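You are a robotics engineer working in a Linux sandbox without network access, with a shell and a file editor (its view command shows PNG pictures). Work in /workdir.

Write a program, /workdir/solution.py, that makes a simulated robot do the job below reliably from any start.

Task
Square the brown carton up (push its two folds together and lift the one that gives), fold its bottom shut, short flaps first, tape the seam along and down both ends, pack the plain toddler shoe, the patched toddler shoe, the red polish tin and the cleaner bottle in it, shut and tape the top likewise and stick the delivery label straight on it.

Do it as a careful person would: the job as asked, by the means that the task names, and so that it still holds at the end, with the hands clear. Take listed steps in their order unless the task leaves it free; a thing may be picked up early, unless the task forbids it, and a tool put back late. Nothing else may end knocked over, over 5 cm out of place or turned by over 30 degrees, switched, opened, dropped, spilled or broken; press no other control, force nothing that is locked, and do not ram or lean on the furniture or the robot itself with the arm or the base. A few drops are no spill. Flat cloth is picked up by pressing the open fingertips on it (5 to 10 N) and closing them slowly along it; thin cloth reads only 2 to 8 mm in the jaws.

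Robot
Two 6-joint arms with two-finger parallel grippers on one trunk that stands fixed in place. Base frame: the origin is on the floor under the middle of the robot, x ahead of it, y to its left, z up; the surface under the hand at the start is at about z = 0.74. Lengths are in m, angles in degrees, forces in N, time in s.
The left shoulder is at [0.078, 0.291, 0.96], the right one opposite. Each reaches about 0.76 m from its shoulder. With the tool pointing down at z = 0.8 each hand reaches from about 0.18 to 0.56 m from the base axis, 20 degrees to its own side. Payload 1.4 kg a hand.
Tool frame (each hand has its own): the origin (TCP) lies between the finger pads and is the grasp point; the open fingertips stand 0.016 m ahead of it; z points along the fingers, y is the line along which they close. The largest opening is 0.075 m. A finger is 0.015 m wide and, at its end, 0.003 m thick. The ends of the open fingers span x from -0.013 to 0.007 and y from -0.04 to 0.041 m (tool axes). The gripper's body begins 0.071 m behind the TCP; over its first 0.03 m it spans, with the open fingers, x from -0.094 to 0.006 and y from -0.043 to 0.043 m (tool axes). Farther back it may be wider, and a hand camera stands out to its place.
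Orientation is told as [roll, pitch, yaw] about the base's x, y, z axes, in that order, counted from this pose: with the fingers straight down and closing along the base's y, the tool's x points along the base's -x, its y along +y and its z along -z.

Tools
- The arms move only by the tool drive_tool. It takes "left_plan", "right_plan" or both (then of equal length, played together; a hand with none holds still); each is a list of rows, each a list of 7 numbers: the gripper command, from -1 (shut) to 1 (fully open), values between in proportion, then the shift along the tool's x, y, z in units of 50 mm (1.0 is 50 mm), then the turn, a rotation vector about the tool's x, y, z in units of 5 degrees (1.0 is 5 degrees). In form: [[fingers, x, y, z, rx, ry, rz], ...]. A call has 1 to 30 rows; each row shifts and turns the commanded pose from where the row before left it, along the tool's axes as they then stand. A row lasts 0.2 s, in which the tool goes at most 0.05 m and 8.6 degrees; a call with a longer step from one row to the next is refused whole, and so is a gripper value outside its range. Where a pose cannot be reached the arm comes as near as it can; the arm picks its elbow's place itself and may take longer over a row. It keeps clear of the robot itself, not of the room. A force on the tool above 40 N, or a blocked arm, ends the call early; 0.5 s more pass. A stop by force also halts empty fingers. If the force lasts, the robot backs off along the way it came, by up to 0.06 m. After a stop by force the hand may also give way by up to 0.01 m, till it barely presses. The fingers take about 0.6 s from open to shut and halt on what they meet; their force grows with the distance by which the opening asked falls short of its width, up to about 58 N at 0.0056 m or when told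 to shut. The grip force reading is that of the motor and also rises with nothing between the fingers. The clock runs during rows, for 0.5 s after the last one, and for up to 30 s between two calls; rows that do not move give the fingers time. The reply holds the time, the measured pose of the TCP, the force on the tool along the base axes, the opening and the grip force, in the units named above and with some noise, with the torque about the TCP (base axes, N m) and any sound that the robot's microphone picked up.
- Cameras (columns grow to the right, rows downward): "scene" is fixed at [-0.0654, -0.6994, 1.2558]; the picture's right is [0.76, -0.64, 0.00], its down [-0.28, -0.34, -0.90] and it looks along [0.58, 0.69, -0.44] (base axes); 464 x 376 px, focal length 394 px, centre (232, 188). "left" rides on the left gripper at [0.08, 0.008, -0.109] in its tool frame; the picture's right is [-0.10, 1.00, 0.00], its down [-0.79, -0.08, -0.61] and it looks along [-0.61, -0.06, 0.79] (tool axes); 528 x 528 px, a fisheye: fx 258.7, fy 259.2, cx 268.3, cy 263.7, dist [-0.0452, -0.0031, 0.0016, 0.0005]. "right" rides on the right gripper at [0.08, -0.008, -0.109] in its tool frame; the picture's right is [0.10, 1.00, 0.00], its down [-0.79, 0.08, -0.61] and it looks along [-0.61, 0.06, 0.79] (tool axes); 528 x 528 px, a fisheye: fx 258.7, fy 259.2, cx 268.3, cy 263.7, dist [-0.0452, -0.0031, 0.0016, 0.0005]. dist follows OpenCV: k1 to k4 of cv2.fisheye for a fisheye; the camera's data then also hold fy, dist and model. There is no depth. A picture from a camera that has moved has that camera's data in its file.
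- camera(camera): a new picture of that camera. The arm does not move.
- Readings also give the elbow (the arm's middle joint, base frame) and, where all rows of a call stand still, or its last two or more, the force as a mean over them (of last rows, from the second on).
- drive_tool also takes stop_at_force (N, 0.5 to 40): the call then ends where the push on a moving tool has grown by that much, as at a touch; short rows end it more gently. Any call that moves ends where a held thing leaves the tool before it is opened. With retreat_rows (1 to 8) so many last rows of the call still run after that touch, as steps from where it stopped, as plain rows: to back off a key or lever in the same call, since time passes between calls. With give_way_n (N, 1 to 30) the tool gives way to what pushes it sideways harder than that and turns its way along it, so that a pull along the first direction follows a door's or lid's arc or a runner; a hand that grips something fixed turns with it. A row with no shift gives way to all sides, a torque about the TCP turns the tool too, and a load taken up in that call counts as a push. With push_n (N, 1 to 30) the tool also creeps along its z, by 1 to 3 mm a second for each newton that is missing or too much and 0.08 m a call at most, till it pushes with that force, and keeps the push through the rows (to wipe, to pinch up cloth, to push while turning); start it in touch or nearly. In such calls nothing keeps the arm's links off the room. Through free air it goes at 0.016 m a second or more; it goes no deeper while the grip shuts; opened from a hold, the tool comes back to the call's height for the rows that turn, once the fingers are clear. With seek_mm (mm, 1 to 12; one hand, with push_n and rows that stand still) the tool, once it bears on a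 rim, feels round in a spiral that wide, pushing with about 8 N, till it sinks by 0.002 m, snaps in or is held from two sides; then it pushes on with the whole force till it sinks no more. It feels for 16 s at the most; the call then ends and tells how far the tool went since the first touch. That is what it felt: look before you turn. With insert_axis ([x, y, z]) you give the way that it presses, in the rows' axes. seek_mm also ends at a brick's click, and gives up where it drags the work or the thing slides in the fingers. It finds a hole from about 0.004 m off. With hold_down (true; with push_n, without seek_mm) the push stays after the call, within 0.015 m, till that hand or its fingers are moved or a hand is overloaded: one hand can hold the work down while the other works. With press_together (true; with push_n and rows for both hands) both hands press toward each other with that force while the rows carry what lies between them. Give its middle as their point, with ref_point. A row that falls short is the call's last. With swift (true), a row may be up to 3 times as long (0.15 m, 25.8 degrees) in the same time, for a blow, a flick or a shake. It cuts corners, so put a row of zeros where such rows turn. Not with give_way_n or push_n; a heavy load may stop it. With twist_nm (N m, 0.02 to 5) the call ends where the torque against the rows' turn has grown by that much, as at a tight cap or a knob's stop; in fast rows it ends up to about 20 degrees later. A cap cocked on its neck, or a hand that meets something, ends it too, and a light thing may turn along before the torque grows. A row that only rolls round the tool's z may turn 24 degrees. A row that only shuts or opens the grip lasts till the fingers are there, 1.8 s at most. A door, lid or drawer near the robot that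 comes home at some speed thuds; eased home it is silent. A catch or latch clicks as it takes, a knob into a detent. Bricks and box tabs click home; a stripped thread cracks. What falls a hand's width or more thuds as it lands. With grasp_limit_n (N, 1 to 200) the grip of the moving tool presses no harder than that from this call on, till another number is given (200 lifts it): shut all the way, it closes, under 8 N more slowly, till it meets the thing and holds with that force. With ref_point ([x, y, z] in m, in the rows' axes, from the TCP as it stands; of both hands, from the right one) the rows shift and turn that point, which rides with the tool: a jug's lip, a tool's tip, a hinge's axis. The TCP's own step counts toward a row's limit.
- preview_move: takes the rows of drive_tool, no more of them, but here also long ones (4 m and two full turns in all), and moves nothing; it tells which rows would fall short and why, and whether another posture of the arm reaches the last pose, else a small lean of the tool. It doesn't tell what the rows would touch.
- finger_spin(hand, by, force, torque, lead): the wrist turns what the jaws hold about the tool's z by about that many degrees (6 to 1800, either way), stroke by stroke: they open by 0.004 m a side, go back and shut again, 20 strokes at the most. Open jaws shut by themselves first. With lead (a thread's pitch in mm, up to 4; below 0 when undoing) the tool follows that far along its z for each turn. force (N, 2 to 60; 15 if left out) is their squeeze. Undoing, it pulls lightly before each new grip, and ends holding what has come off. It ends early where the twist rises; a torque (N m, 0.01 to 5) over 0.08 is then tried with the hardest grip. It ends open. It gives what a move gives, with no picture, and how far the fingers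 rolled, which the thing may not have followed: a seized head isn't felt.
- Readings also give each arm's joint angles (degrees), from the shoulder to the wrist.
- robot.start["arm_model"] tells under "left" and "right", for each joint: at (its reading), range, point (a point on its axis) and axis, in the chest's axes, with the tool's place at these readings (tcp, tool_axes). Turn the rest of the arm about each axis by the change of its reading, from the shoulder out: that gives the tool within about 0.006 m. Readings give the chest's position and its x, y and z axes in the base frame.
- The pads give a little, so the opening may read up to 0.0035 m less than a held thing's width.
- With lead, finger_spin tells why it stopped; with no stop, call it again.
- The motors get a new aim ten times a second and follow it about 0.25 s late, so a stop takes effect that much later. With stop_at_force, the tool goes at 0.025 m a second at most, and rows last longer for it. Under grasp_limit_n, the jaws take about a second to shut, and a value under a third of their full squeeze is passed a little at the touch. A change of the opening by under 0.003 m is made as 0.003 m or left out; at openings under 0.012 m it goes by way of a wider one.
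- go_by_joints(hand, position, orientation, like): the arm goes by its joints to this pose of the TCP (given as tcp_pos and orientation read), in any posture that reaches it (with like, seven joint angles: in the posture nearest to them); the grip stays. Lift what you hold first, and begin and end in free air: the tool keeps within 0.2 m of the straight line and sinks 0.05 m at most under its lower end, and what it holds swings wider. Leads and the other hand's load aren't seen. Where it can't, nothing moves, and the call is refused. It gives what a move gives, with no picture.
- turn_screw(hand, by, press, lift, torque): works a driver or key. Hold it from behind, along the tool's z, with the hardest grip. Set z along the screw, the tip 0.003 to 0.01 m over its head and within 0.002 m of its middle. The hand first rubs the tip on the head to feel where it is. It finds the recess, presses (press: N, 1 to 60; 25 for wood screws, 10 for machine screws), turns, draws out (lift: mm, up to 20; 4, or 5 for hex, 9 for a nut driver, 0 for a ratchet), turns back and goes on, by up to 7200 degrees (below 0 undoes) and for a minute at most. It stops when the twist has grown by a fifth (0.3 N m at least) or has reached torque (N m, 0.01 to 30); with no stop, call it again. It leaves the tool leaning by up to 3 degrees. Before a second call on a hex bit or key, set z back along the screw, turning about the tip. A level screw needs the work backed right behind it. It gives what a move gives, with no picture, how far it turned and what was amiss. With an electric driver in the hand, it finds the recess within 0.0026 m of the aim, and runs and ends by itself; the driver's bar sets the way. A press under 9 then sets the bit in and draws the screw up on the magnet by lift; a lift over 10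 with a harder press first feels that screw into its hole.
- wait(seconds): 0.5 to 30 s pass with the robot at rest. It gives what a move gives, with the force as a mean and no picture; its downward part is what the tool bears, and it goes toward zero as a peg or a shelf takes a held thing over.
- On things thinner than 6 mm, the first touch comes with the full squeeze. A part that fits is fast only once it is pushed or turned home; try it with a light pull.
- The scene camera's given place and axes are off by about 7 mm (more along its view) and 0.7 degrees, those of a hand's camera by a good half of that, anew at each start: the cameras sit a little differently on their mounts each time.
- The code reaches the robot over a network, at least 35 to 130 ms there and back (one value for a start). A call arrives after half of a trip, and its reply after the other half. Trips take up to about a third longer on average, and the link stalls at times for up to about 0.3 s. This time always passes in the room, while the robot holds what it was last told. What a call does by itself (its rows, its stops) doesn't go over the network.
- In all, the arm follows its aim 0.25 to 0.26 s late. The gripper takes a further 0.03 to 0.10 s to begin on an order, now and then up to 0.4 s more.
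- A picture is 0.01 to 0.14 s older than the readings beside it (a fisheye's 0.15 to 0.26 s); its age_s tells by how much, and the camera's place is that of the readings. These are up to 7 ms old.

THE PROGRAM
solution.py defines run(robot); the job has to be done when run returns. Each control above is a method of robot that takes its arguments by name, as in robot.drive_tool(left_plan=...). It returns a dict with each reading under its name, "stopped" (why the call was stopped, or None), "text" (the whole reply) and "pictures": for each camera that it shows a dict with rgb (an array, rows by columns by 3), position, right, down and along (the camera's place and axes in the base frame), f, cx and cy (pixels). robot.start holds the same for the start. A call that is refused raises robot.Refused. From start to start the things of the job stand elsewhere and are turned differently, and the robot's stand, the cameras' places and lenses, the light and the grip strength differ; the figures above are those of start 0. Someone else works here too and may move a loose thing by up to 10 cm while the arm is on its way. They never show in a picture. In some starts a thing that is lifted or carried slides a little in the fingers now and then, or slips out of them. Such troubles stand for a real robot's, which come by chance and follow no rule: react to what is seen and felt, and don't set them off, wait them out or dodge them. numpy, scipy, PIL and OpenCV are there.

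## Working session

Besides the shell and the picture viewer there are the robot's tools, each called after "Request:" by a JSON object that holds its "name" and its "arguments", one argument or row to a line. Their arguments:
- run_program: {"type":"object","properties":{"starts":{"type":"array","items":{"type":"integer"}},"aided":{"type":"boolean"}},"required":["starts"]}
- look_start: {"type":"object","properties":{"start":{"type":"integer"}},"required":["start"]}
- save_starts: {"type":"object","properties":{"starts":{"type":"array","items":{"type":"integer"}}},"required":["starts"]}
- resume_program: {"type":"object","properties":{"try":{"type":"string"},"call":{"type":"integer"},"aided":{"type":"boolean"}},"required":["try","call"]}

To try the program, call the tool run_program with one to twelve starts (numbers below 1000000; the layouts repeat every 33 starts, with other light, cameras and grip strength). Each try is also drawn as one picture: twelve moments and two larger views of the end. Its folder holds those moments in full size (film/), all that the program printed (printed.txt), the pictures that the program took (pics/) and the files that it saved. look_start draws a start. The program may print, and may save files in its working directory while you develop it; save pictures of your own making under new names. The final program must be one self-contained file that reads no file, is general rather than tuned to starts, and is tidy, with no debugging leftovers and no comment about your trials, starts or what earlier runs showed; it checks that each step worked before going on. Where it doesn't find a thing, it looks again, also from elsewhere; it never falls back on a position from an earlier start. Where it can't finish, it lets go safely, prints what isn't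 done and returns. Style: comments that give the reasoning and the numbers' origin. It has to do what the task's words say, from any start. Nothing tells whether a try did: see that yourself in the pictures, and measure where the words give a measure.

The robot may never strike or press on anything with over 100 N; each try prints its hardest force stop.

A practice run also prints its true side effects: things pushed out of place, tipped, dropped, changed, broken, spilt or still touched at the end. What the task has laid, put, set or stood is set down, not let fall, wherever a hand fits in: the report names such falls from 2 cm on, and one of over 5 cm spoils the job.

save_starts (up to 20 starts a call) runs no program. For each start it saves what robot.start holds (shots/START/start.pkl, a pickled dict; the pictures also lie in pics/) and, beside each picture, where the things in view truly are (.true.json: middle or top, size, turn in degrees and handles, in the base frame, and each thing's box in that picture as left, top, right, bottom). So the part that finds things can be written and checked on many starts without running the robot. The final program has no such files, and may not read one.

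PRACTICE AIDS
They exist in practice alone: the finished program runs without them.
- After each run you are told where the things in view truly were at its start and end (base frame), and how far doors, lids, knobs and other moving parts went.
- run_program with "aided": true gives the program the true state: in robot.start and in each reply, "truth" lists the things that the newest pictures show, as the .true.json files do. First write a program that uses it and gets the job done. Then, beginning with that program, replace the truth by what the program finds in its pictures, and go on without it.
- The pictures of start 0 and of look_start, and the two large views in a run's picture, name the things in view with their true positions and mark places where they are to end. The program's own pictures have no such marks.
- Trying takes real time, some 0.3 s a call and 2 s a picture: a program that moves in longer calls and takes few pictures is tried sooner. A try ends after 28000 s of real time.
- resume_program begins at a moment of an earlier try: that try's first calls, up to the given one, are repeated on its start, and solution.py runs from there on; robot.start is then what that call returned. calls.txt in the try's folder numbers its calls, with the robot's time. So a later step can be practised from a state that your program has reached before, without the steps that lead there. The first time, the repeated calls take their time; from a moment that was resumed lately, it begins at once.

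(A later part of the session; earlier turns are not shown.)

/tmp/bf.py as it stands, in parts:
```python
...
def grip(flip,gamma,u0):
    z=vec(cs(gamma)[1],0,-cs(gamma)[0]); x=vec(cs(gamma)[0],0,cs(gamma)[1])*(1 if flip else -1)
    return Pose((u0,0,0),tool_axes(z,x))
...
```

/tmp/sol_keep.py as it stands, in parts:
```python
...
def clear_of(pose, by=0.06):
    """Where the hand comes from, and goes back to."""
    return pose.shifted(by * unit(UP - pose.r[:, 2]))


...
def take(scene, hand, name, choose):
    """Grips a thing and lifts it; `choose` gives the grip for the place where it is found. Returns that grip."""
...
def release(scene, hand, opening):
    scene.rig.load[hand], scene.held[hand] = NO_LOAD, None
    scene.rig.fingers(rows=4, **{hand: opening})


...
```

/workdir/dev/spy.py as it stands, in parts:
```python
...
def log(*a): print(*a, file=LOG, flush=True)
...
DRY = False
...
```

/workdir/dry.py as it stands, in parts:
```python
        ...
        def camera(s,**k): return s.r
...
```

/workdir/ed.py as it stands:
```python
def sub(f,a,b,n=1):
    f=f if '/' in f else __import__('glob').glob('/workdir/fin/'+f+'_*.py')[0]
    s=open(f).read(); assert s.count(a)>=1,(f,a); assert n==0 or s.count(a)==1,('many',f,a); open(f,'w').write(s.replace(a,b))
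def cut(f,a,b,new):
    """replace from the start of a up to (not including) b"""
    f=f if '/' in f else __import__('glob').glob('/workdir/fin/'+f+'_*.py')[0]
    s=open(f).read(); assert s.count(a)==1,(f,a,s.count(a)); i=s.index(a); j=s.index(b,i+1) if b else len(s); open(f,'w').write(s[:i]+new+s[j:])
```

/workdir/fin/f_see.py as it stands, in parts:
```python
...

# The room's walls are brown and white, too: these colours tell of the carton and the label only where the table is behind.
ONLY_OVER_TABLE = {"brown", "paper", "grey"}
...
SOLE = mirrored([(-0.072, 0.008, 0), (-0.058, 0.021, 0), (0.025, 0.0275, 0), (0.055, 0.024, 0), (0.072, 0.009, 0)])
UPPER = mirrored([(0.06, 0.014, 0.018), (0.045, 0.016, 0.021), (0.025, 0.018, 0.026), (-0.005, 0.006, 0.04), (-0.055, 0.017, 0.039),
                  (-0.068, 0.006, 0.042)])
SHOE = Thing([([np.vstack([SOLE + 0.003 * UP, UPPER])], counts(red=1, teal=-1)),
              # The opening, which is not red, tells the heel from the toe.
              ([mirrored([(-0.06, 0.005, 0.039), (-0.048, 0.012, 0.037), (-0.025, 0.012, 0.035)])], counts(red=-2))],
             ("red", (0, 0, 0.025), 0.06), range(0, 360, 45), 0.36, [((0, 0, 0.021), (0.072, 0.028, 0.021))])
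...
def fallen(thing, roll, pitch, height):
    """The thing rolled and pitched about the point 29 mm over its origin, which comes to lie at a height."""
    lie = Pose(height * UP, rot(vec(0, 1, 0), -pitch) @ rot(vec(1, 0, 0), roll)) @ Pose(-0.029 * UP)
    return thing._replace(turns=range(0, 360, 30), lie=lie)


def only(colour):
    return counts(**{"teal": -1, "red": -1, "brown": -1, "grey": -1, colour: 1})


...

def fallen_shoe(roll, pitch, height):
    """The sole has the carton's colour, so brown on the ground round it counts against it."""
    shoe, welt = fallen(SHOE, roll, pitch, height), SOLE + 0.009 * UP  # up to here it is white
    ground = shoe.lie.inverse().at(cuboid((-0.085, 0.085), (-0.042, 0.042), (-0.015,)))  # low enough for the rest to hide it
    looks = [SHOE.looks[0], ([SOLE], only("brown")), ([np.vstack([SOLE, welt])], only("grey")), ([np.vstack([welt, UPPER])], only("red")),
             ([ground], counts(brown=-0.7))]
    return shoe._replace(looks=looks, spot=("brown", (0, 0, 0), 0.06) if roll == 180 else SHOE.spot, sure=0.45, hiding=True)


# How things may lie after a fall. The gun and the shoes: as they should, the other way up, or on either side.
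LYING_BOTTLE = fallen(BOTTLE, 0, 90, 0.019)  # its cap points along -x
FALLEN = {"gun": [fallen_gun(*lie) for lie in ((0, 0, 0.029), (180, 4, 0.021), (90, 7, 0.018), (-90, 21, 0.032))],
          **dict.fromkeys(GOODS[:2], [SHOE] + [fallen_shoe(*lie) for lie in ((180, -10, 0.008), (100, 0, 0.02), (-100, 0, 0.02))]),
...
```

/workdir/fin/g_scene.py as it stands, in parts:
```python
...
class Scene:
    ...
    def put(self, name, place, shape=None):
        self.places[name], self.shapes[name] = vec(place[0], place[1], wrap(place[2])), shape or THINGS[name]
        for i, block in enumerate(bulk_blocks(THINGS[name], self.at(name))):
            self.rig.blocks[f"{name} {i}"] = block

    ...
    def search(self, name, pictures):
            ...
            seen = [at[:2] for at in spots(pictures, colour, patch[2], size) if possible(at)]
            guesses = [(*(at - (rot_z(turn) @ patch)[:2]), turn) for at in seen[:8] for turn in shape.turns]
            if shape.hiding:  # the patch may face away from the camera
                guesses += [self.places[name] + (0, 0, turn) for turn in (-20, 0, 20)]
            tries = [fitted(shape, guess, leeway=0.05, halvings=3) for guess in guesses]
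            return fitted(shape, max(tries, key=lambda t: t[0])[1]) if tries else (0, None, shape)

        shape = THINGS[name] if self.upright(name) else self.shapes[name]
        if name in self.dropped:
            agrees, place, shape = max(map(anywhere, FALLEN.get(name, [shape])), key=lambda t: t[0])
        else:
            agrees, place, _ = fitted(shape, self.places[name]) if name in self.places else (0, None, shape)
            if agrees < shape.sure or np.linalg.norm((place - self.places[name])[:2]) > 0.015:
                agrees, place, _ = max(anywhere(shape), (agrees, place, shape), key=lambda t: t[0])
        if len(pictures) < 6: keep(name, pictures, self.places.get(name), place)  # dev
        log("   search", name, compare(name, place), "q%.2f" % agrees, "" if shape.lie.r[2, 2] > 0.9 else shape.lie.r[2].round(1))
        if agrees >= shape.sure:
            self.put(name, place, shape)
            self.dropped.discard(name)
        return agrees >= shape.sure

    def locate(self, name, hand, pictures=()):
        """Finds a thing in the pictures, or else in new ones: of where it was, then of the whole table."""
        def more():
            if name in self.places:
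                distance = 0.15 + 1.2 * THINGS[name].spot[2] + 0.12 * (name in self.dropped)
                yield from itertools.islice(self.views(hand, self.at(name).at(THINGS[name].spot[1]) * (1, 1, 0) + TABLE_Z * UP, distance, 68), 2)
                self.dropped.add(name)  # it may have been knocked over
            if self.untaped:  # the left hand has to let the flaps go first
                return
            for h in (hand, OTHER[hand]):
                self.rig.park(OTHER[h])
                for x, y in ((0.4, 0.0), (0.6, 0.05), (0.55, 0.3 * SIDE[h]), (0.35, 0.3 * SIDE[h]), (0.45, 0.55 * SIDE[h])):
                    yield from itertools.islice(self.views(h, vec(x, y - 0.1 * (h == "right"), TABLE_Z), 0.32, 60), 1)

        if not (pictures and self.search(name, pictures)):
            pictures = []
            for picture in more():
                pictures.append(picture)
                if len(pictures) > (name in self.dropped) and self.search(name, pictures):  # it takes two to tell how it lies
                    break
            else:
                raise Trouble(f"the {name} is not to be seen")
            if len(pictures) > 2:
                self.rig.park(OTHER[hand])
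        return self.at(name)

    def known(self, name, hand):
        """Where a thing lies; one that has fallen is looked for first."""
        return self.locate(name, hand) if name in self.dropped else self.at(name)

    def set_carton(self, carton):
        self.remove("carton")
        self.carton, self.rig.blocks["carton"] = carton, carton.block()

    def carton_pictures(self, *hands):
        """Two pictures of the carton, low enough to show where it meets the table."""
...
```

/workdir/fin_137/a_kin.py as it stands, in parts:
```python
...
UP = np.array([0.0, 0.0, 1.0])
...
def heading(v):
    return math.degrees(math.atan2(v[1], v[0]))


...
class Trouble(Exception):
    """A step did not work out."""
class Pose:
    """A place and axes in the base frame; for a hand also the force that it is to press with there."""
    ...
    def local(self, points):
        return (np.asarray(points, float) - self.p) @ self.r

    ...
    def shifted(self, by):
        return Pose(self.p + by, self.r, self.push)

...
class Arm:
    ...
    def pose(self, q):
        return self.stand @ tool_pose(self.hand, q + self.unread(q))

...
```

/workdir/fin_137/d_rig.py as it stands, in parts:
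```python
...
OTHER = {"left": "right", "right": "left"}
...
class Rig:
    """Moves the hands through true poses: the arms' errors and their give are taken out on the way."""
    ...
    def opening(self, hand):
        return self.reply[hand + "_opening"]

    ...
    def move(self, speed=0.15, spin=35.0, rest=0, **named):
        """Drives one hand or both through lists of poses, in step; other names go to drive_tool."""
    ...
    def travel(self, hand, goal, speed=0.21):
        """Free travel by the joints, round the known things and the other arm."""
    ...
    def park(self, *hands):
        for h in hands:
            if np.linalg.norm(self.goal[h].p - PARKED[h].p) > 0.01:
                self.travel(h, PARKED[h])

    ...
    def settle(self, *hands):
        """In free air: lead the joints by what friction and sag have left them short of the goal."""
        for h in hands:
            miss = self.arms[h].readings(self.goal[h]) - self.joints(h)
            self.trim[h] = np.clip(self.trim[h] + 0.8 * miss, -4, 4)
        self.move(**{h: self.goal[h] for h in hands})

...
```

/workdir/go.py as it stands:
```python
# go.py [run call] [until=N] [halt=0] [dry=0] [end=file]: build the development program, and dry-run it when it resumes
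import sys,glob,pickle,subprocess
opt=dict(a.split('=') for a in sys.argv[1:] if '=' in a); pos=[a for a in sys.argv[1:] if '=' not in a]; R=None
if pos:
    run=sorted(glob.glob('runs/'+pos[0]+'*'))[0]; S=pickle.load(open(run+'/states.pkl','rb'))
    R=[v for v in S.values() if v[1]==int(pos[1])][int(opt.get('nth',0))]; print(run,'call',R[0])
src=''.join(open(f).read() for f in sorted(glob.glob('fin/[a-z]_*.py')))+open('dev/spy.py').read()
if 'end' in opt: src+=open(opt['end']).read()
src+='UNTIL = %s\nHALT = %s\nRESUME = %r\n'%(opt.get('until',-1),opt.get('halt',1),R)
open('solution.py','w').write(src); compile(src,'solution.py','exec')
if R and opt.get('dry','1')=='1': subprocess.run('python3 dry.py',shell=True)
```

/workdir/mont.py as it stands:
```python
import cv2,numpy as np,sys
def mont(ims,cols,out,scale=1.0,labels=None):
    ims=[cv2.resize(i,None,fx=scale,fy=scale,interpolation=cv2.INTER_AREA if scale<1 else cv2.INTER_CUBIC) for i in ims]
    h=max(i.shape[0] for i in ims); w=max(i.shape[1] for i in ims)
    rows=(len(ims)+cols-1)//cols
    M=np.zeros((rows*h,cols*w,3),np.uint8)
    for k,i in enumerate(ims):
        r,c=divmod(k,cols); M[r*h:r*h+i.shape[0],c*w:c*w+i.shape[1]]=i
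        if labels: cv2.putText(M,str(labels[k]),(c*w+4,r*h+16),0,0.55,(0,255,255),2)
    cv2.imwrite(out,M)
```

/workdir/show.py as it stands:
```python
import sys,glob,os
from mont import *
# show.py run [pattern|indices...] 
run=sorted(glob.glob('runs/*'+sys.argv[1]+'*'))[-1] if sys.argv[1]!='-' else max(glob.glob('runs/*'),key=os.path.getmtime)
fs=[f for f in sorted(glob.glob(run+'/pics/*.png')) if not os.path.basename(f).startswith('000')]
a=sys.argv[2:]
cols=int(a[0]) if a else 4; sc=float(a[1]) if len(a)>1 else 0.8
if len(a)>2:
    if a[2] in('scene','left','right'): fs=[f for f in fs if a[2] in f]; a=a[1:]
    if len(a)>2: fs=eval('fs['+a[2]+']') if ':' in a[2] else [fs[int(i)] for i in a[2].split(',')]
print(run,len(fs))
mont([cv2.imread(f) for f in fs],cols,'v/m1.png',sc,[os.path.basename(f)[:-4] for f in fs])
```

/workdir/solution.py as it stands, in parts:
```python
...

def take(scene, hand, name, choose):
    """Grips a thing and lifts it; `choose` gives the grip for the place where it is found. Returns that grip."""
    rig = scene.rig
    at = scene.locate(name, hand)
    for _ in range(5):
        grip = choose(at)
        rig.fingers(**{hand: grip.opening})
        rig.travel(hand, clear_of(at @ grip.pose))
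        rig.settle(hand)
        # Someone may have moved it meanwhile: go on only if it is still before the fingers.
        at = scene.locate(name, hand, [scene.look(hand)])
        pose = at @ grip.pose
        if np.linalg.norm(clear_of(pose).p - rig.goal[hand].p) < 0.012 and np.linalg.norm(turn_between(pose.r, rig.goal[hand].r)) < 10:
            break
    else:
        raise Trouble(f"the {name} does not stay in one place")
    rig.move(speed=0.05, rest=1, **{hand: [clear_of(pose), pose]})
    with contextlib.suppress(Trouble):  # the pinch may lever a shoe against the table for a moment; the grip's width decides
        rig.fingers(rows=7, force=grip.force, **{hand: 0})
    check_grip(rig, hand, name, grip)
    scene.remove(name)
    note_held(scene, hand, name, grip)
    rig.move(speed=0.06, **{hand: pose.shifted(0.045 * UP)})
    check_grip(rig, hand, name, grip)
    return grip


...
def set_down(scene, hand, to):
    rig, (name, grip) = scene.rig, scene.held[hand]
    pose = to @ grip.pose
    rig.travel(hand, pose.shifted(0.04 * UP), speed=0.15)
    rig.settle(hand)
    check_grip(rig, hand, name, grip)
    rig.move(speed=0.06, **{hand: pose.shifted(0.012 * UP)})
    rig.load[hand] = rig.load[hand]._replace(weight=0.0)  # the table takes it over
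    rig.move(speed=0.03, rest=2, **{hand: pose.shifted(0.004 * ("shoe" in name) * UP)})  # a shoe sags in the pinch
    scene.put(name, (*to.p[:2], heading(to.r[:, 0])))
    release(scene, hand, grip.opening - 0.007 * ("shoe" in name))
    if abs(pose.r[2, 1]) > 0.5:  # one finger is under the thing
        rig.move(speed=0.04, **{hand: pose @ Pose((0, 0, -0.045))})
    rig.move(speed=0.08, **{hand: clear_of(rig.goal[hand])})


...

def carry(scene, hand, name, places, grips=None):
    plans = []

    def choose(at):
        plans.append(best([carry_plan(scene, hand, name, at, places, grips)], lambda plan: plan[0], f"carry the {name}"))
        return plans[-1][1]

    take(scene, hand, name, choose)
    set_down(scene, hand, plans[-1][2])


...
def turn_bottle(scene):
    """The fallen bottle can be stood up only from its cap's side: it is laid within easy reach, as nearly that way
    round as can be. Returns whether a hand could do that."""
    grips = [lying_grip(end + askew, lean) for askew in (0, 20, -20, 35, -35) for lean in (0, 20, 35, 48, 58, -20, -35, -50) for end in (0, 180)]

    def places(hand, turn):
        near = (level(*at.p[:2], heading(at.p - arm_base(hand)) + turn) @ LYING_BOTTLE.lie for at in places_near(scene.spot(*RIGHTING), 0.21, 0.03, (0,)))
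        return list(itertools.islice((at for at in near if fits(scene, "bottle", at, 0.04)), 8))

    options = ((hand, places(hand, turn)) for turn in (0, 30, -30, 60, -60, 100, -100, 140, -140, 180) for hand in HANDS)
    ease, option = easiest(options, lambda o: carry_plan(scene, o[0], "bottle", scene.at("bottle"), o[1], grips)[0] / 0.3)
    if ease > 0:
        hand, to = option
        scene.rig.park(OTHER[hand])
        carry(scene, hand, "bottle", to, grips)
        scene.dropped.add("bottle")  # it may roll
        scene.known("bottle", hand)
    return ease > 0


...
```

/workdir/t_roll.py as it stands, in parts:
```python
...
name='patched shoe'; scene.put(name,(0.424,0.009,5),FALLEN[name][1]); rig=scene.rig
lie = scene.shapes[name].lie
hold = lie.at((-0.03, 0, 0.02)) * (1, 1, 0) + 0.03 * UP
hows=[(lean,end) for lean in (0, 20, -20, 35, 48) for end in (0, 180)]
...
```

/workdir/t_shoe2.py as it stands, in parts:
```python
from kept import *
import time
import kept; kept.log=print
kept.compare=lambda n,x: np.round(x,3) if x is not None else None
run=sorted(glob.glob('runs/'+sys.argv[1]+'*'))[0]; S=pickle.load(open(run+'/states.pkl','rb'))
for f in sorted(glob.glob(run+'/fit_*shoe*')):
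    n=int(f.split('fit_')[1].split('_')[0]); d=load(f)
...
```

```bash
cd /workdir && python3 - <<'E'
from ed import *
cut('f','def fallen_shoe','\n\n# How things may lie','''def fallen_shoe(roll, pitch, height):
    welt = SOLE + 0.009 * UP  # up to here it is white
    looks = [SHOE.looks[0], ([SOLE], only("brown")), ([np.vstack([SOLE, welt])], only("grey")), ([np.vstack([welt, UPPER])], only("red"))]
    spot = ("brown", (0, 0, 0), 0.06) if roll == 180 else SHOE.spot
    return fallen(SHOE._replace(looks=looks, spot=spot, sure=0.45, hiding=True), roll, pitch, height)
''')
sub('f','''# The room's walls are brown''','''def blank_out(picture, block, half):
    """Takes the colours off the pixels that look at a box."""
    rays = picture.rays(np.stack(np.indices(picture.rgb.shape[:2])[::-1], axis=-1)) @ block.r + 1e-9
    near, far = np.sort([(side * half - block.local(picture.pose.p)) / rays for side in (1, -1)], axis=0)
    past = np.maximum(near.max(axis=-1), 0) > far.min(axis=-1)
    picture.colours = {name: colour & past for name, colour in picture.colours.items()}


# The room's walls are brown''')
sub('g','''        if name in self.dropped:
            agrees, place, shape''','''        if name in self.dropped:
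            if name != "carton":  # its card has the colour of the tape and of the shoes' soles
                for picture, (block, half) in itertools.product(pictures, (b for key, b in self.rig.blocks.items() if key.startswith("carton"))):
                    blank_out(picture, block, half + 0.01)
            agrees, place, shape''')
E
python3 t_shoe2.py 138 2; python3 t_shoe2.py 137_start203 2 | head -24
```

```text
138_start203/fit_489_patched_shoe.pkl 2 ([0.435, 0.008, 0.756], 97.0, 170)   search patched shoe [0.422 0.009 6.25 ] q0.83 [-0.2  0.  -1. ]
   3.1s
137_start203/fit_489_patched_shoe.pkl 2 ([0.435, 0.008, 0.756], 97.0, 170)   search patched shoe [0.422 0.009 5.625] q0.83 [-0.2  0.  -1. ]
   3.3s
137_start203/fit_492_patched_shoe.pkl 3 ([0.435, 0.008, 0.756], 97.0, 170)   search patched shoe [0.422 0.009 7.188] q0.83 [-0.2  0.  -1. ]
   4.8s
137_start203/fit_495_patched_shoe.pkl 4 ([0.435, 0.008, 0.756], 97.0, 170)   search patched shoe [0.422 0.01  6.875] q0.82 [-0.2  0.  -1. ]
   5.6s
137_start203/fit_498_patched_shoe.pkl 5 ([0.435, 0.008, 0.756], 97.0, 170)   search patched shoe [0.422 0.01  6.875] q0.82 [-0.2  0.  -1. ]
   5.7s
137_start203/fit_540_patched_shoe.pkl 2 ([0.435, 0.008, 0.756], 97.0, 170)   search patched shoe [0.423 0.01  7.812] q0.85 [-0.2  0.  -1. ]
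   3.0s
137_start203/fit_543_patched_shoe.pkl 3 ([0.435, 0.008, 0.756], 97.0, 170)   search patched shoe [0.422 0.01  7.812] q0.84 [-0.2  0.  -1. ]
   4.2s
137_start203/fit_546_patched_shoe.pkl 4 ([0.435, 0.008, 0.756], 97.0, 170)   search patched shoe [0.424 0.009 7.5  ] q0.81 [-0.2  0.  -1. ]
   5.7s
137_start203/fit_549_patched_shoe.pkl 5 ([0.435, 0.008, 0.756], 97.0, 170)   search patched shoe [0.424 0.009 7.5  ] q0.81 [-0.2  0.  -1. ]
   6.2s
137_start203/fit_590_patched_shoe.pkl 2 ([0.435, 0.008, 0.756], 97.0, 170)   search patched shoe [0.423 0.01  6.875] q0.85 [-0.2  0.  -1. ]
   3.1s
137_start203/fit_593_patched_shoe.pkl 3 ([0.435, 0.008, 0.756], 97.0, 170)   search patched shoe [0.422 0.009 6.875] q0.82 [-0.2  0.  -1. ]
   4.5s
137_start203/fit_596_patched_shoe.pkl 4 ([0.435, 0.008, 0.756], 97.0, 170)   search patched shoe [0.424 0.009 5.938] q0.85 [-0.2  0.  -1. ]
   6.0s
137_start203/fit_599_patched_shoe.pkl 5 ([0.435, 0.008, 0.756], 97.0, 170)   search patched shoe [0.424 0.009 5.938] q0.85 [-0.2  0.  -1. ]
   6.6s
```

```bash
cd /workdir && python3 go.py 137_start203 15 nth=2 halt=1 until=16 dry=0
```

```text
runs/137_start203 call 483
```

Request:
{"name": "resume_program", "arguments": {
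  "try": "137_start203",
  "call": 483,
  "aided": true
}}

```text
start 203: the program ran to its end; ended at 971 s after 107 calls; force stops 0; side effects: none; picture: runs/139_start203/film.png
truly, at the start (base frame, m): brown carton middle [0.316, -0.095, 0.742], turned -75.0 degrees; plain toddler shoe middle [0.241, 0.279, 0.761], turned 169.0 degrees; brown carton inside top [0.268, -0.108, 0.828], turned -75.0 degrees; patched toddler shoe middle [0.339, 0.152, 0.761], turned -87.0 degrees; red polish tin middle [0.491, 0.035, 0.752], turned 109.0 degrees; cleaner bottle middle [0.351, 0.262, 0.784], turned -148.0 degrees; delivery label middle [0.508, 0.217, 0.815], turned -92.0 degrees; brown carton left wall middle [0.307, -0.061, 0.749], turned to 2.0 degrees (shut 90.0, open 0.0); brown carton left bottom flap middle [0.215, -0.086, 0.749], turned to 0.0 degrees (shut 90.0, open 0.0); brown carton front bottom flap middle [0.221, -0.121, 0.742], turned to 0.0 degrees (shut 90.0, open 0.0); brown carton left top flap middle [0.399, -0.036, 0.749], turned to 0.0 degrees (shut 90.0, open 0.0); brown carton front top flap middle [0.412, -0.069, 0.742], turned to 0.0 degrees (shut 90.0, open 0.0); brown carton back wall middle [0.361, -0.259, 0.752], turned to 178.0 degrees (shut 90.0, open 0.0); brown carton back bottom flap middle [0.266, -0.285, 0.752], turned to 0.0 degrees (shut 90.0, open 0.0); label feeder middle [0.534, 0.216, 0.777], turned -92.0 degrees; brown carton back top flap middle [0.456, -0.233, 0.752], turned to 0.0 degrees (shut 90.0, open 0.0)
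truly, at the end (base frame, m): brown carton middle [0.503, -0.279, 0.797], turned -82.0 degrees; plain toddler shoe middle [0.466, -0.249, 0.768], turned 6.0 degrees; brown carton inside top [0.417, -0.291, 0.748], turned -82.0 degrees; patched toddler shoe middle [0.362, -0.02, 0.756], turned 92.0 degrees; red polish tin middle [0.491, 0.09, 0.752], turned -11.0 degrees; cleaner bottle middle [0.351, 0.262, 0.784], turned -148.0 degrees; delivery label middle [0.508, 0.217, 0.815], turned -92.0 degrees; brown carton left top flap middle [0.399, -0.168, 0.892], turned to -0.0 degrees (shut 90.0, open 0.0); brown carton left wall middle [0.399, -0.168, 0.797], turned to 91.8 degrees (shut 90.0, open 0.0); brown carton back top flap middle [0.331, -0.298, 0.896], turned to 0.9 degrees (shut 90.0, open 0.0); brown carton right top flap middle [0.433, -0.409, 0.892], turned to 0.0 degrees (shut 90.0, open 0.0); brown carton left bottom flap middle [0.404, -0.211, 0.746], turned to 90.0 degrees (shut 90.0, open 0.0); brown carton front top flap middle [0.496, -0.28, 0.896], turned to 8.2 degrees (shut 90.0, open 0.0); brown carton back wall middle [0.33, -0.298, 0.797], turned to 88.2 degrees (shut 90.0, open 0.0); brown carton back bottom flap middle [0.373, -0.292, 0.742], turned to 90.2 degrees (shut 90.0, open 0.0); brown carton right wall middle [0.433, -0.409, 0.797], turned to 91.8 degrees (shut 90.0, open 0.0)
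truly, parts that move: brown carton left wall turns from 90 (shut) to 0 (open) degrees: 2 at the start, 2 to 91.8 on the way, 91.8 at the end; brown carton left bottom flap turns from 90 (shut) to 0 (open) degrees: 0 at the start, 0 to 90 on the way, 90 at the end; brown carton front bottom flap turns from 90 (shut) to 0 (open) degrees: 0 at the start, 0 to 90.2 on the way, 90.2 at the end; brown carton left top flap turns from 90 (shut) to 0 (open) degrees: 0 at the start, 0 to 0 on the way, -0 at the end; brown carton front top flap turns from 90 (shut) to 0 (open) degrees: 0 at the start, 0 to 8.2 on the way, 8.2 at the end; brown carton back wall turns from 90 (shut) to 0 (open) degrees: 178 at the start, 88.2 to 178 on the way, 88.2 at the end; brown carton back bottom flap turns from 90 (shut) to 0 (open) degrees: 0 at the start, 0 to 90.2 on the way, 90.2 at the end; brown carton back top flap turns from 90 (shut) to 0 (open) degrees: 0 at the start, 0 to 0.9 on the way, 0.9 at the end
Trying to pack the patched shoe: no way is found to reach the patched shoe
```

```bash
cd /workdir && grep -vE "^#[0-9]+ cam" runs/139_start203/log.txt | sed -E 's/ !stops so far: [0-9]+, the hardest at [0-9]+ N//' | cut -c1-150 | head -90
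```

```text
== 15 pack the patched shoe  call 483 t807 cpu0
#484 R[416,-96,937] F[0,0,2] o20 e[-3,2,2]
#487 R[383,-3,914] F[-3,-3,0] o20 e[-2,-1,1]
   search patched shoe 0.422 0.009 6 off -13 1 179 tilt 170 q0.83 [-0.2  0.  -1. ]
   best turn the patched shoe over left 2.0
#490 R[372,-351,1189] F[2,0,4] o20 e[-2,2,-1]
#491
#492 L[418,5,841] F[-6,4,0] o46 e[-1,1,3]
   search patched shoe 0.422 0.009 6 off -13 1 179 tilt 170 q0.88 [-0.2  0.  -1. ]
   best carry the patched shoe  1
#495 L[418,4,840] F[1,0,2] o66 e[-1,0,2]
#496 L[399,4,845] F[-1,0,-1] o66 e[-2,1,-2]
#497 L[402,2,848] F[4,-3,-1] o66 e[-1,0,0]
   search patched shoe 0.423 0.009 6 off -12 1 179 tilt 170 q0.87 [-0.2  0.  -1. ]
#500 L[404,2,790] F[-4,3,1] o66 e[-1,1,2]
#501 L[405,1,790] F[4,-3,0] o39 e[1,1,1]
#502 L[403,2,832] F[1,0,-3] o39 e[-1,1,-1]
#503 L[328,19,827] F[2,-1,-1] o39 e[0,3,-5]
#504 L[329,16,830] F[-2,1,1] o39 e[1,2,-5]
#505 L[328,14,804] F[-1,2,2] o39 e[0,0,-2]
#506 L[329,14,797] F[-1,1,1] o39 e[0,0,-2]
#507 L[331,14,798] F[-1,1,1] o59 e[2,0,-1]
#508 L[330,55,815] F[2,-1,-2] o59 e[1,1,-1]
#509 L[327,86,866] F[0,-1,-3] o59 e[-2,1,-1]
#510 L[318,39,951] F[-3,3,-2] o59 e[0,-1,2]
#513 L[235,-13,914] F[1,-5,1] o59 e[0,2,0]
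   search patched shoe 0.348 -0.026 2 off -15 1 180 tilt 173 q0.84 [-0.2  0.  -1. ]
   best turn the patched shoe over left 2.0
#516 L[344,-29,838] F[-6,7,1] o59 e[1,1,-1]
   search patched shoe 0.349 -0.027 1 off -14 0 179 tilt 173 q0.90 [-0.2  0.  -1. ]
   best carry the patched shoe  1
#519 L[344,-29,838] F[-1,1,0] o66 e[1,1,-1]
#520 L[327,-31,848] F[-4,3,0] o66 e[0,2,0]
#521 L[329,-34,849] F[-3,4,0] o66 e[1,0,1]
   search patched shoe 0.349 -0.027 2 off -14 -0 180 tilt 173 q0.88 [-0.2  0.  -1. ]
#524 L[328,-34,791] F[1,0,1] o66 e[1,1,3]
#525 L[328,-35,791] F[-1,0,1] o38 e[0,1,3]
#526 L[328,-35,831] F[-1,1,-3] o38 e[0,0,-2]
#527 L[327,19,832] F[0,1,3] o38 e[-1,2,0]
#528 L[328,17,831] F[-3,2,1] o38 e[-1,3,0]
#529 L[330,16,803] F[-3,1,2] o38 e[1,1,0]
#530 L[329,16,794] F[-2,0,2] o38 e[0,2,-1]
#531 L[330,16,795] F[-2,1,2] o60 e[0,2,0]
#532 L[331,55,811] F[0,0,-4] o60 e[1,1,-1]
#533 L[331,87,861] F[1,-1,-2] o60 e[1,2,-3]
#534 L[317,39,950] F[-2,2,-1] o60 e[-1,-1,1]
#537 L[235,-14,914] F[2,-4,0] o60 e[0,1,1]
   search patched shoe 0.349 -0.020 2 off -15 3 180 tilt 170 q0.79 [-0.2  0.  -1. ]
   best turn the patched shoe over left 2.0
#540 L[345,-25,839] F[1,-2,0] o60 e[1,-1,0]
   search patched shoe 0.352 -0.021 -1 off -12 2 177 tilt 170 q0.86 [-0.2  0.  -1. ]
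   best carry the patched shoe  1
#543 L[344,-24,838] F[1,0,0] o66 e[0,0,-1]
#544 L[330,-27,848] F[-1,2,-1] o66 e[0,-1,0]
#545 L[330,-25,848] F[4,-4,0] o66 e[0,0,0]
   search patched shoe 0.352 -0.022 1 off -12 1 179 tilt 170 q0.87 [-0.2  0.  -1. ]
#548 L[329,-28,791] F[-1,0,2] o66 e[-1,0,3]
#549 L[330,-28,790] F[0,0,2] o39 e[0,0,2]
#550 L[330,-27,830] F[1,-2,-3] o39 e[0,-1,-2]
#551 L[330,18,828] F[-1,0,2] o39 e[1,1,-3]
#552 L[328,17,829] F[3,-1,-3] o39 e[0,2,-4]
#553 L[327,17,803] F[-2,1,2] o39 e[-1,1,-2]
#554 L[328,17,796] F[-2,2,2] o39 e[0,2,-2]
#555 L[328,16,796] F[-3,0,2] o59 e[1,1,-2]
#556 L[330,55,814] F[1,0,0] o59 e[2,0,-1]
#557 L[328,87,866] F[0,-1,-3] o59 e[0,1,0]
#558 L[317,39,951] F[-1,2,0] o59 e[-1,0,1]
#561 L[233,-14,913] F[0,1,-1] o59 e[-2,2,0]
   search patched shoe 0.346 -0.024 2 off -16 2 180 tilt 171 q0.83 [-0.2  0.  -1. ]
   best turn the patched shoe over left 2.0
#564 L[341,-28,839] F[-4,6,1] o59 e[0,0,0]
   search patched shoe 0.348 -0.024 1 off -14 2 179 tilt 171 q0.89 [-0.2  0.  -1. ]
   best carry the patched shoe  1
#567 L[341,-28,839] F[1,0,1] o66 e[0,0,0]
#568 L[325,-29,848] F[6,-5,-1] o66 e[-2,1,0]
#569 L[325,-30,848] F[-3,3,-1] o66 e[-2,1,1]
   search patched shoe 0.348 -0.025 1 off -14 1 179 tilt 171 q0.88 [-0.2  0.  -1. ]
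#572 L[326,-32,789] F[-1,1,1] o66 e[-1,0,2]
#573 L[327,-32,789] F[0,-1,2] o38 e[-1,0,2]
#574 L[327,-32,830] F[-1,-1,-3] o38 e[-1,0,-3]
#575 L[329,16,832] F[0,1,1] o38 e[0,-1,0]
#576 L[328,17,831] F[3,0,-1] o38 e[-1,0,0]
#577 L[327,18,804] F[-3,1,2] o38 e[-1,1,0]
#578 L[326,19,796] F[-2,0,1] o38 e[-2,2,0]
#579 L[328,18,796] F[-1,0,0] o60 e[0,1,1]
#580 L[329,57,813] F[2,-1,-3] o60 e[0,1,0]
#581 L[327,88,863] F[0,-2,-2] o60 e[-1,1,0]
#582 L[318,38,951] F[-4,4,-2] o60 e[0,-2,2]
#585 L[235,-14,913] F[2,-4,0] o60 e[0,1,0]
   search patched shoe 0.346 -0.016 1 off -16 4 179 tilt 170 q0.80 [-0.2  0.  -1. ]
```

```bash
cd /workdir && cat > dev/shoe.py <<'E'
_play0 = Rig._play; ON = [0]
def _play(s, aims, o):
    _play0(s, aims, o)
    if not DRY and ON[0] > 0:
        h = next(iter(aims)); SPY.camera(camera="scene"); SPY.camera(camera=h)
        t = SPY.now.get("patched toddler shoe") or {}
        log("      shoe", t.get("centre"), "yaw", t.get("yaw"), "tilt", t.get("tilt"), "hand roll %.0f" % math.degrees(math.asin(s.pose(h).r[2, 1])), s.pose(h).p.round(3))
Rig._play = _play
_set_down = set_down; N = [0]
def set_down(scene, hand, to):
    ON[0] = 1; _set_down(scene, hand, to); ON[0] = 0; N[0] += 1
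    if N[0] >= MOST: raise Trouble("enough")
MOST = 1
E
python3 go.py 137_start203 15 nth=2 halt=1 until=16 dry=0 end=dev/shoe.py
```

```text
runs/137_start203 call 483
```

Request:
{"name": "resume_program", "arguments": {
  "try": "137_start203",
  "call": 483,
  "aided": true
}}

```text
start 203: the program ran to its end; ended at 849 s after 43 calls; force stops 0; side effects: none; picture: runs/140_start203/film.png
truly, at the start (base frame, m): brown carton middle [0.316, -0.095, 0.742], turned -75.0 degrees; plain toddler shoe middle [0.241, 0.279, 0.761], turned 169.0 degrees; brown carton inside top [0.268, -0.108, 0.828], turned -75.0 degrees; patched toddler shoe middle [0.339, 0.152, 0.761], turned -87.0 degrees; red polish tin middle [0.491, 0.035, 0.752], turned 109.0 degrees; cleaner bottle middle [0.351, 0.262, 0.784], turned -148.0 degrees; delivery label middle [0.508, 0.217, 0.815], turned -92.0 degrees; brown carton left wall middle [0.307, -0.061, 0.749], turned to 2.0 degrees (shut 90.0, open 0.0); brown carton left bottom flap middle [0.215, -0.086, 0.749], turned to 0.0 degrees (shut 90.0, open 0.0); brown carton front bottom flap middle [0.221, -0.121, 0.742], turned to 0.0 degrees (shut 90.0, open 0.0); brown carton left top flap middle [0.399, -0.036, 0.749], turned to 0.0 degrees (shut 90.0, open 0.0); brown carton front top flap middle [0.412, -0.069, 0.742], turned to 0.0 degrees (shut 90.0, open 0.0); brown carton back wall middle [0.361, -0.259, 0.752], turned to 178.0 degrees (shut 90.0, open 0.0); brown carton back bottom flap middle [0.266, -0.285, 0.752], turned to 0.0 degrees (shut 90.0, open 0.0); label feeder middle [0.534, 0.216, 0.777], turned -92.0 degrees; brown carton back top flap middle [0.456, -0.233, 0.752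], turned to 0.0 degrees (shut 90.0, open 0.0)
truly, at the end (base frame, m): brown carton middle [0.503, -0.279, 0.797], turned -82.0 degrees; plain toddler shoe middle [0.466, -0.249, 0.768], turned 6.0 degrees; brown carton inside top [0.417, -0.291, 0.748], turned -82.0 degrees; patched toddler shoe middle [0.362, -0.026, 0.756], turned 92.0 degrees; red polish tin middle [0.491, 0.09, 0.752], turned -11.0 degrees; cleaner bottle middle [0.351, 0.262, 0.784], turned -148.0 degrees; delivery label middle [0.508, 0.217, 0.815], turned -92.0 degrees; label feeder middle [0.534, 0.216, 0.777], turned -92.0 degrees; brown carton left top flap middle [0.399, -0.168, 0.892], turned to -0.0 degrees (shut 90.0, open 0.0); brown carton left wall middle [0.399, -0.168, 0.797], turned to 91.8 degrees (shut 90.0, open 0.0); brown carton back top flap middle [0.331, -0.298, 0.896], turned to 0.9 degrees (shut 90.0, open 0.0); brown carton right top flap middle [0.433, -0.409, 0.892], turned to 0.0 degrees (shut 90.0, open 0.0); brown carton front top flap middle [0.496, -0.28, 0.896], turned to 8.2 degrees (shut 90.0, open 0.0); brown carton left bottom flap middle [0.404, -0.211, 0.746], turned to 90.0 degrees (shut 90.0, open 0.0); brown carton back wall middle [0.33, -0.298, 0.797], turned to 88.2 degrees (shut 90.0, open 0.0); brown carton right wall middle [0.433, -0.409, 0.797], turned to 91.8 degrees (shut 90.0, open 0.0)
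truly, parts that move: brown carton left wall turns from 90 (shut) to 0 (open) degrees: 2 at the start, 2 to 91.8 on the way, 91.8 at the end; brown carton left bottom flap turns from 90 (shut) to 0 (open) degrees: 0 at the start, 0 to 90 on the way, 90 at the end; brown carton front bottom flap turns from 90 (shut) to 0 (open) degrees: 0 at the start, 0 to 90.2 on the way, 90.2 at the end; brown carton left top flap turns from 90 (shut) to 0 (open) degrees: 0 at the start, 0 to 0 on the way, -0 at the end; brown carton front top flap turns from 90 (shut) to 0 (open) degrees: 0 at the start, 0 to 8.2 on the way, 8.2 at the end; brown carton back wall turns from 90 (shut) to 0 (open) degrees: 178 at the start, 88.2 to 178 on the way, 88.2 at the end; brown carton back bottom flap turns from 90 (shut) to 0 (open) degrees: 0 at the start, 0 to 90.2 on the way, 90.2 at the end; brown carton back top flap turns from 90 (shut) to 0 (open) degrees: 0 at the start, 0 to 0.9 on the way, 0.9 at the end
Trying to pack the patched shoe: enough
```

```bash
cd /workdir && grep -E "^ +shoe" runs/140_start203/log.txt | cut -c1-150; python3 show.py 140 4 0.6 left -8:
```

```text
      shoe [0.363, -0.007, 0.804] yaw 89.0 tilt 115 hand roll -59 [0.32  0.019 0.817]
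      shoe [0.361, -0.009, 0.807] yaw 90.0 tilt 114 hand roll -60 [0.318 0.018 0.819]
      shoe [0.361, -0.012, 0.782] yaw 89.0 tilt 114 hand roll -60 [0.319 0.015 0.795]
      shoe [0.361, -0.012, 0.776] yaw 90.0 tilt 114 hand roll -60 [0.319 0.016 0.788]
      shoe [0.362, -0.025, 0.757] yaw 92.0 tilt 167 hand roll -60 [0.32  0.015 0.789]
      shoe [0.362, -0.026, 0.756] yaw 92.0 tilt 170 hand roll -61 [0.32  0.055 0.807]
      shoe [0.362, -0.026, 0.756] yaw 92.0 tilt 170 hand roll -61 [0.318 0.086 0.859]
runs/140_start203 8
```

View /workdir/v/m1.png

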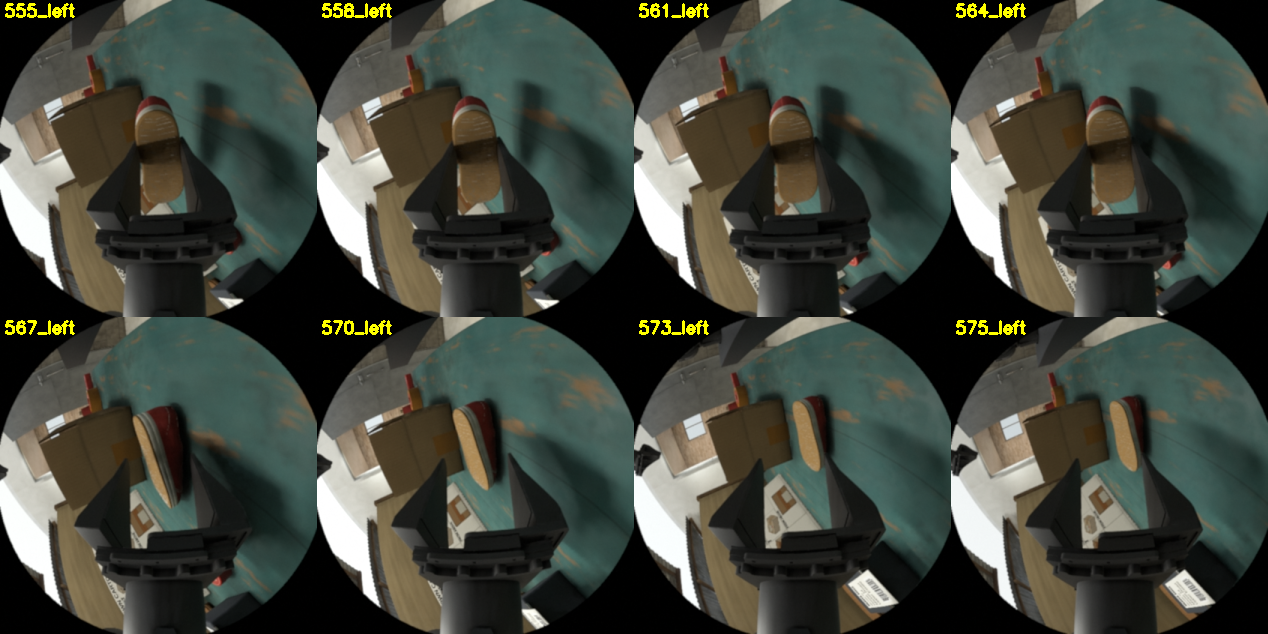

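```bash
cd /workdir && python3 - <<'E'
from ed import *
sub('h','''    release(scene, hand, grip.opening - 0.007 * ("shoe" in name))
    if abs(pose.r[2, 1]) > 0.5:  # one finger is under the thing
        rig.move(speed=0.04, **{hand: pose @ Pose((0, 0, -0.045))})
    rig.move(speed=0.08, **{hand: clear_of(rig.goal[hand])})
''','''    release(scene, hand, grip.opening - 0.007 * ("shoe" in name))
    rig.move(speed=0.08, **{hand: clear_of(pose)})
''')
sub('h','''def carry(scene, hand, name, places, grips=None):
    plans = []
''','''def take_for(scene, hand, name, places, grips=None):
    """Takes a thing with a grip that suits one of these places, and returns that place."""
    plans = []
''')
sub('h','''    take(scene, hand, name, choose)
    set_down(scene, hand, plans[-1][2])
''','''    take(scene, hand, name, choose)
    return plans[-1][2]


def carry(scene, hand, name, places, grips=None):
    set_down(scene, hand, take_for(scene, hand, name, places, grips))
''')
sub('h','''    lie = scene.shapes[name].lie
    hold =''','''    rig, lie = scene.rig, scene.shapes[name].lie
    hold =''')
sub('h','''    scene.rig.park(OTHER[hand])
    carry(scene, hand, name, places, grips)
    scene.dropped.add(name)
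    scene.known(name, hand)
''','''    rig.park(OTHER[hand])
    to = take_for(scene, hand, name, places, grips)
    pose = (to @ scene.held[hand][1].pose).shifted(-0.008 * UP)  # on the table: else it would roll back off the lower fingertip
    rig.travel(hand, pose.shifted(0.04 * UP), speed=0.15)
    rig.settle(hand)
    rig.move(speed=0.03, rest=2, **{hand: pose})
    scene.put(name, (*to.p[:2], heading(to.r[:, 0])))
    scene.dropped.add(name)
    release(scene, hand, rig.opening(hand) + 0.012)
    rig.move(speed=0.04, **{hand: [pose @ Pose((0, 0, -0.045)), clear_of(pose, 0.09)]})
    scene.known(name, hand)
''')
E
cat > dev/shoe.py <<'E'
_play0 = Rig._play; ON = [0]
def _play(s, aims, o):
    _play0(s, aims, o)
    if not DRY and ON[0] > 0:
        ON[0] -= 1
        h = next(iter(aims)); SPY.camera(camera="scene"); SPY.camera(camera=h)
        t = SPY.now.get("patched toddler shoe") or {}
        log("      shoe", t.get("centre"), "yaw", t.get("yaw"), "tilt", t.get("tilt"), "hand roll %.0f" % math.degrees(math.asin(s.pose(h).r[2, 1])), s.pose(h).p.round(3), "o%.0f" % (1000 * s.opening(h)))
Rig._play = _play
_take_for = take_for; N = [0]
def take_for(*a):
    N[0] += 1
    if N[0] > MOST: raise Trouble("enough")
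    r = _take_for(*a); ON[0] = 5; return r
MOST = 3
E
python3 go.py 137_start203 15 nth=2 halt=1 until=16 dry=0 end=dev/shoe.py
```

```text
runs/137_start203 call 483
```

Request:
{"name": "resume_program", "arguments": {
  "try": "137_start203",
  "call": 483,
  "aided": true
}}

```text
start 203: the program ran to its end; ended at 964 s after 126 calls; force stops 0; side effects: none; picture: runs/141_start203/film.png
truly, at the start (base frame, m): brown carton middle [0.316, -0.095, 0.742], turned -75.0 degrees; plain toddler shoe middle [0.241, 0.279, 0.761], turned 169.0 degrees; brown carton inside top [0.268, -0.108, 0.828], turned -75.0 degrees; patched toddler shoe middle [0.339, 0.152, 0.761], turned -87.0 degrees; red polish tin middle [0.491, 0.035, 0.752], turned 109.0 degrees; cleaner bottle middle [0.351, 0.262, 0.784], turned -148.0 degrees; delivery label middle [0.508, 0.217, 0.815], turned -92.0 degrees; brown carton left wall middle [0.307, -0.061, 0.749], turned to 2.0 degrees (shut 90.0, open 0.0); brown carton left bottom flap middle [0.215, -0.086, 0.749], turned to 0.0 degrees (shut 90.0, open 0.0); brown carton front bottom flap middle [0.221, -0.121, 0.742], turned to 0.0 degrees (shut 90.0, open 0.0); brown carton left top flap middle [0.399, -0.036, 0.749], turned to 0.0 degrees (shut 90.0, open 0.0); brown carton front top flap middle [0.412, -0.069, 0.742], turned to 0.0 degrees (shut 90.0, open 0.0); brown carton back wall middle [0.361, -0.259, 0.752], turned to 178.0 degrees (shut 90.0, open 0.0); brown carton back bottom flap middle [0.266, -0.285, 0.752], turned to 0.0 degrees (shut 90.0, open 0.0); label feeder middle [0.534, 0.216, 0.777], turned -92.0 degrees; brown carton back top flap middle [0.456, -0.233, 0.752],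 turned to 0.0 degrees (shut 90.0, open 0.0)
truly, at the end (base frame, m): brown carton middle [0.503, -0.279, 0.797], turned -82.0 degrees; plain toddler shoe middle [0.466, -0.249, 0.768], turned 6.0 degrees; brown carton inside top [0.417, -0.291, 0.748], turned -82.0 degrees; patched toddler shoe middle [0.366, -0.263, 0.768], turned 15.0 degrees; red polish tin middle [0.491, 0.09, 0.752], turned -11.0 degrees; cleaner bottle middle [0.351, 0.262, 0.784], turned -148.0 degrees; delivery label middle [0.508, 0.217, 0.815], turned -92.0 degrees; brown carton front top flap middle [0.496, -0.28, 0.896], turned to 8.2 degrees (shut 90.0, open 0.0); brown carton back top flap middle [0.331, -0.298, 0.896], turned to 0.9 degrees (shut 90.0, open 0.0); brown carton right top flap middle [0.433, -0.409, 0.892], turned to 0.0 degrees (shut 90.0, open 0.0); brown carton left top flap middle [0.399, -0.168, 0.892], turned to -0.0 degrees (shut 90.0, open 0.0); brown carton right wall middle [0.433, -0.409, 0.797], turned to 91.8 degrees (shut 90.0, open 0.0); brown carton back wall middle [0.33, -0.298, 0.797], turned to 88.2 degrees (shut 90.0, open 0.0); brown carton left wall middle [0.399, -0.168, 0.797], turned to 91.8 degrees (shut 90.0, open 0.0); brown carton right bottom flap middle [0.429, -0.366, 0.746], turned to 90.0 degrees (shut 90.0, open 0.0); brown carton front bottom flap middle [0.46, -0.285, 0.742], turned to 90.2 degrees (shut 90.0, open 0.0)
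truly, parts that move: brown carton left wall turns from 90 (shut) to 0 (open) degrees: 2 at the start, 2 to 91.8 on the way, 91.8 at the end; brown carton left bottom flap turns from 90 (shut) to 0 (open) degrees: 0 at the start, 0 to 90 on the way, 90 at the end; brown carton front bottom flap turns from 90 (shut) to 0 (open) degrees: 0 at the start, 0 to 90.2 on the way, 90.2 at the end; brown carton left top flap turns from 90 (shut) to 0 (open) degrees: 0 at the start, 0 to 0 on the way, -0 at the end; brown carton front top flap turns from 90 (shut) to 0 (open) degrees: 0 at the start, 0 to 8.2 on the way, 8.2 at the end; brown carton back wall turns from 90 (shut) to 0 (open) degrees: 178 at the start, 88.2 to 178 on the way, 88.2 at the end; brown carton back bottom flap turns from 90 (shut) to 0 (open) degrees: 0 at the start, 0 to 90.2 on the way, 90.2 at the end; brown carton back top flap turns from 90 (shut) to 0 (open) degrees: 0 at the start, 0 to 0.9 on the way, 0.9 at the end
```

```bash
cd /workdir && grep -vE "^#" runs/141_start203/log.txt | cut -c1-150
```

```text
== 15 pack the patched shoe  call 483 t807 cpu1
   search patched shoe 0.422 0.009 6 off -13 1 179 tilt 170 q0.84 [-0.2  0.  -1. ]
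   best turn the patched shoe over left 2.0
   search patched shoe 0.424 0.011 7 off -11 3 180 tilt 170 q0.87 [-0.2  0.  -1. ]
   best carry the patched shoe  1
   search patched shoe 0.424 0.009 6 off -11 1 179 tilt 170 q0.88 [-0.2  0.  -1. ]
      shoe [0.363, -0.006, 0.796] yaw 91.0 tilt 114 hand roll -59 [0.319 0.02  0.809] o39
      shoe [0.364, -0.009, 0.799] yaw 91.0 tilt 114 hand roll -60 [0.32  0.017 0.812] o39
      shoe [0.361, -0.011, 0.764] yaw 92.0 tilt 114 hand roll -60 [0.318 0.017 0.776] o39
      shoe [0.36, -0.012, 0.762] yaw 85.0 tilt 116 hand roll -60 [0.319 0.016 0.777] o51
      shoe [0.359, -0.008, 0.763] yaw 78.0 tilt 109 hand roll -60 [0.32  0.06  0.854] o51
   search patched shoe 0.348 -0.023 -9 off -11 -15 -177 tilt 109 q0.79 [ 0.   1.  -0.2]
   best turn the patched shoe over left 2.0
   search patched shoe 0.345 -0.023 -9 off -14 -14 -178 tilt 110 q0.88 [ 0.   1.  -0.2]
   best carry the patched shoe  1
   search patched shoe 0.349 -0.023 -8 off -10 -14 -177 tilt 110 q0.75 [ 0.   1.  -0.2]
      shoe [0.358, 0.004, 0.809] yaw -89.0 tilt 51 hand roll -59 [0.315 0.023 0.821] o35
      shoe [0.359, 0.003, 0.81] yaw -89.0 tilt 51 hand roll -60 [0.317 0.022 0.823] o35
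      shoe [0.359, 0.003, 0.773] yaw -88.0 tilt 50 hand roll -60 [0.316 0.021 0.785] o35
      shoe [0.358, 0.009, 0.773] yaw -81.0 tilt 35 hand roll -60 [0.316 0.021 0.784] o47
   MOVED patched toddler shoe [ -4.  32. -12.] tilt 0
      shoe [0.354, 0.041, 0.761] yaw -88.0 tilt 0 hand roll -60 [0.318 0.065 0.862] o47
   search patched shoe 0.346 0.040 1 off -8 -1 -1 q0.50 
   search patched shoe 0.344 0.039 0 off -10 -2 -2 q0.50 
   best carry the patched shoe  1
   search patched shoe 0.346 0.040 -0 off -8 -1 -2 q0.47 
      shoe [0.423, -0.059, 0.798] yaw -55.0 tilt 2 hand roll -13 [ 0.385 -0.099  0.815] o2
      shoe [0.424, -0.059, 0.798] yaw -55.0 tilt 2 hand roll -13 [ 0.387 -0.097  0.815] o2
      shoe [0.424, -0.059, 0.772] yaw -55.0 tilt 2 hand roll -13 [ 0.387 -0.097  0.789] o2
      shoe [0.423, -0.058, 0.764] yaw -55.0 tilt 2 hand roll -13 [ 0.386 -0.097  0.782] o2
      shoe [0.423, -0.058, 0.761] yaw -55.0 tilt 0 hand roll -13 [ 0.387 -0.097  0.782] o22
   carton 0.409 -0.289 97 off -8 -1 -1 shear -2 q0.97
   search patched shoe 0.412 -0.058 34 off -11 -0 -1 q0.53 
   best grip the patched shoe  1
   search patched shoe 0.413 -0.058 32 off -10 -0 -2 q0.44 
   packed patched shoe [31. 39. 28.] turn 8 tilt 0
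   seen patched shoe q0.50
== 16 pack the tin  call 609 t964 cpu15
```

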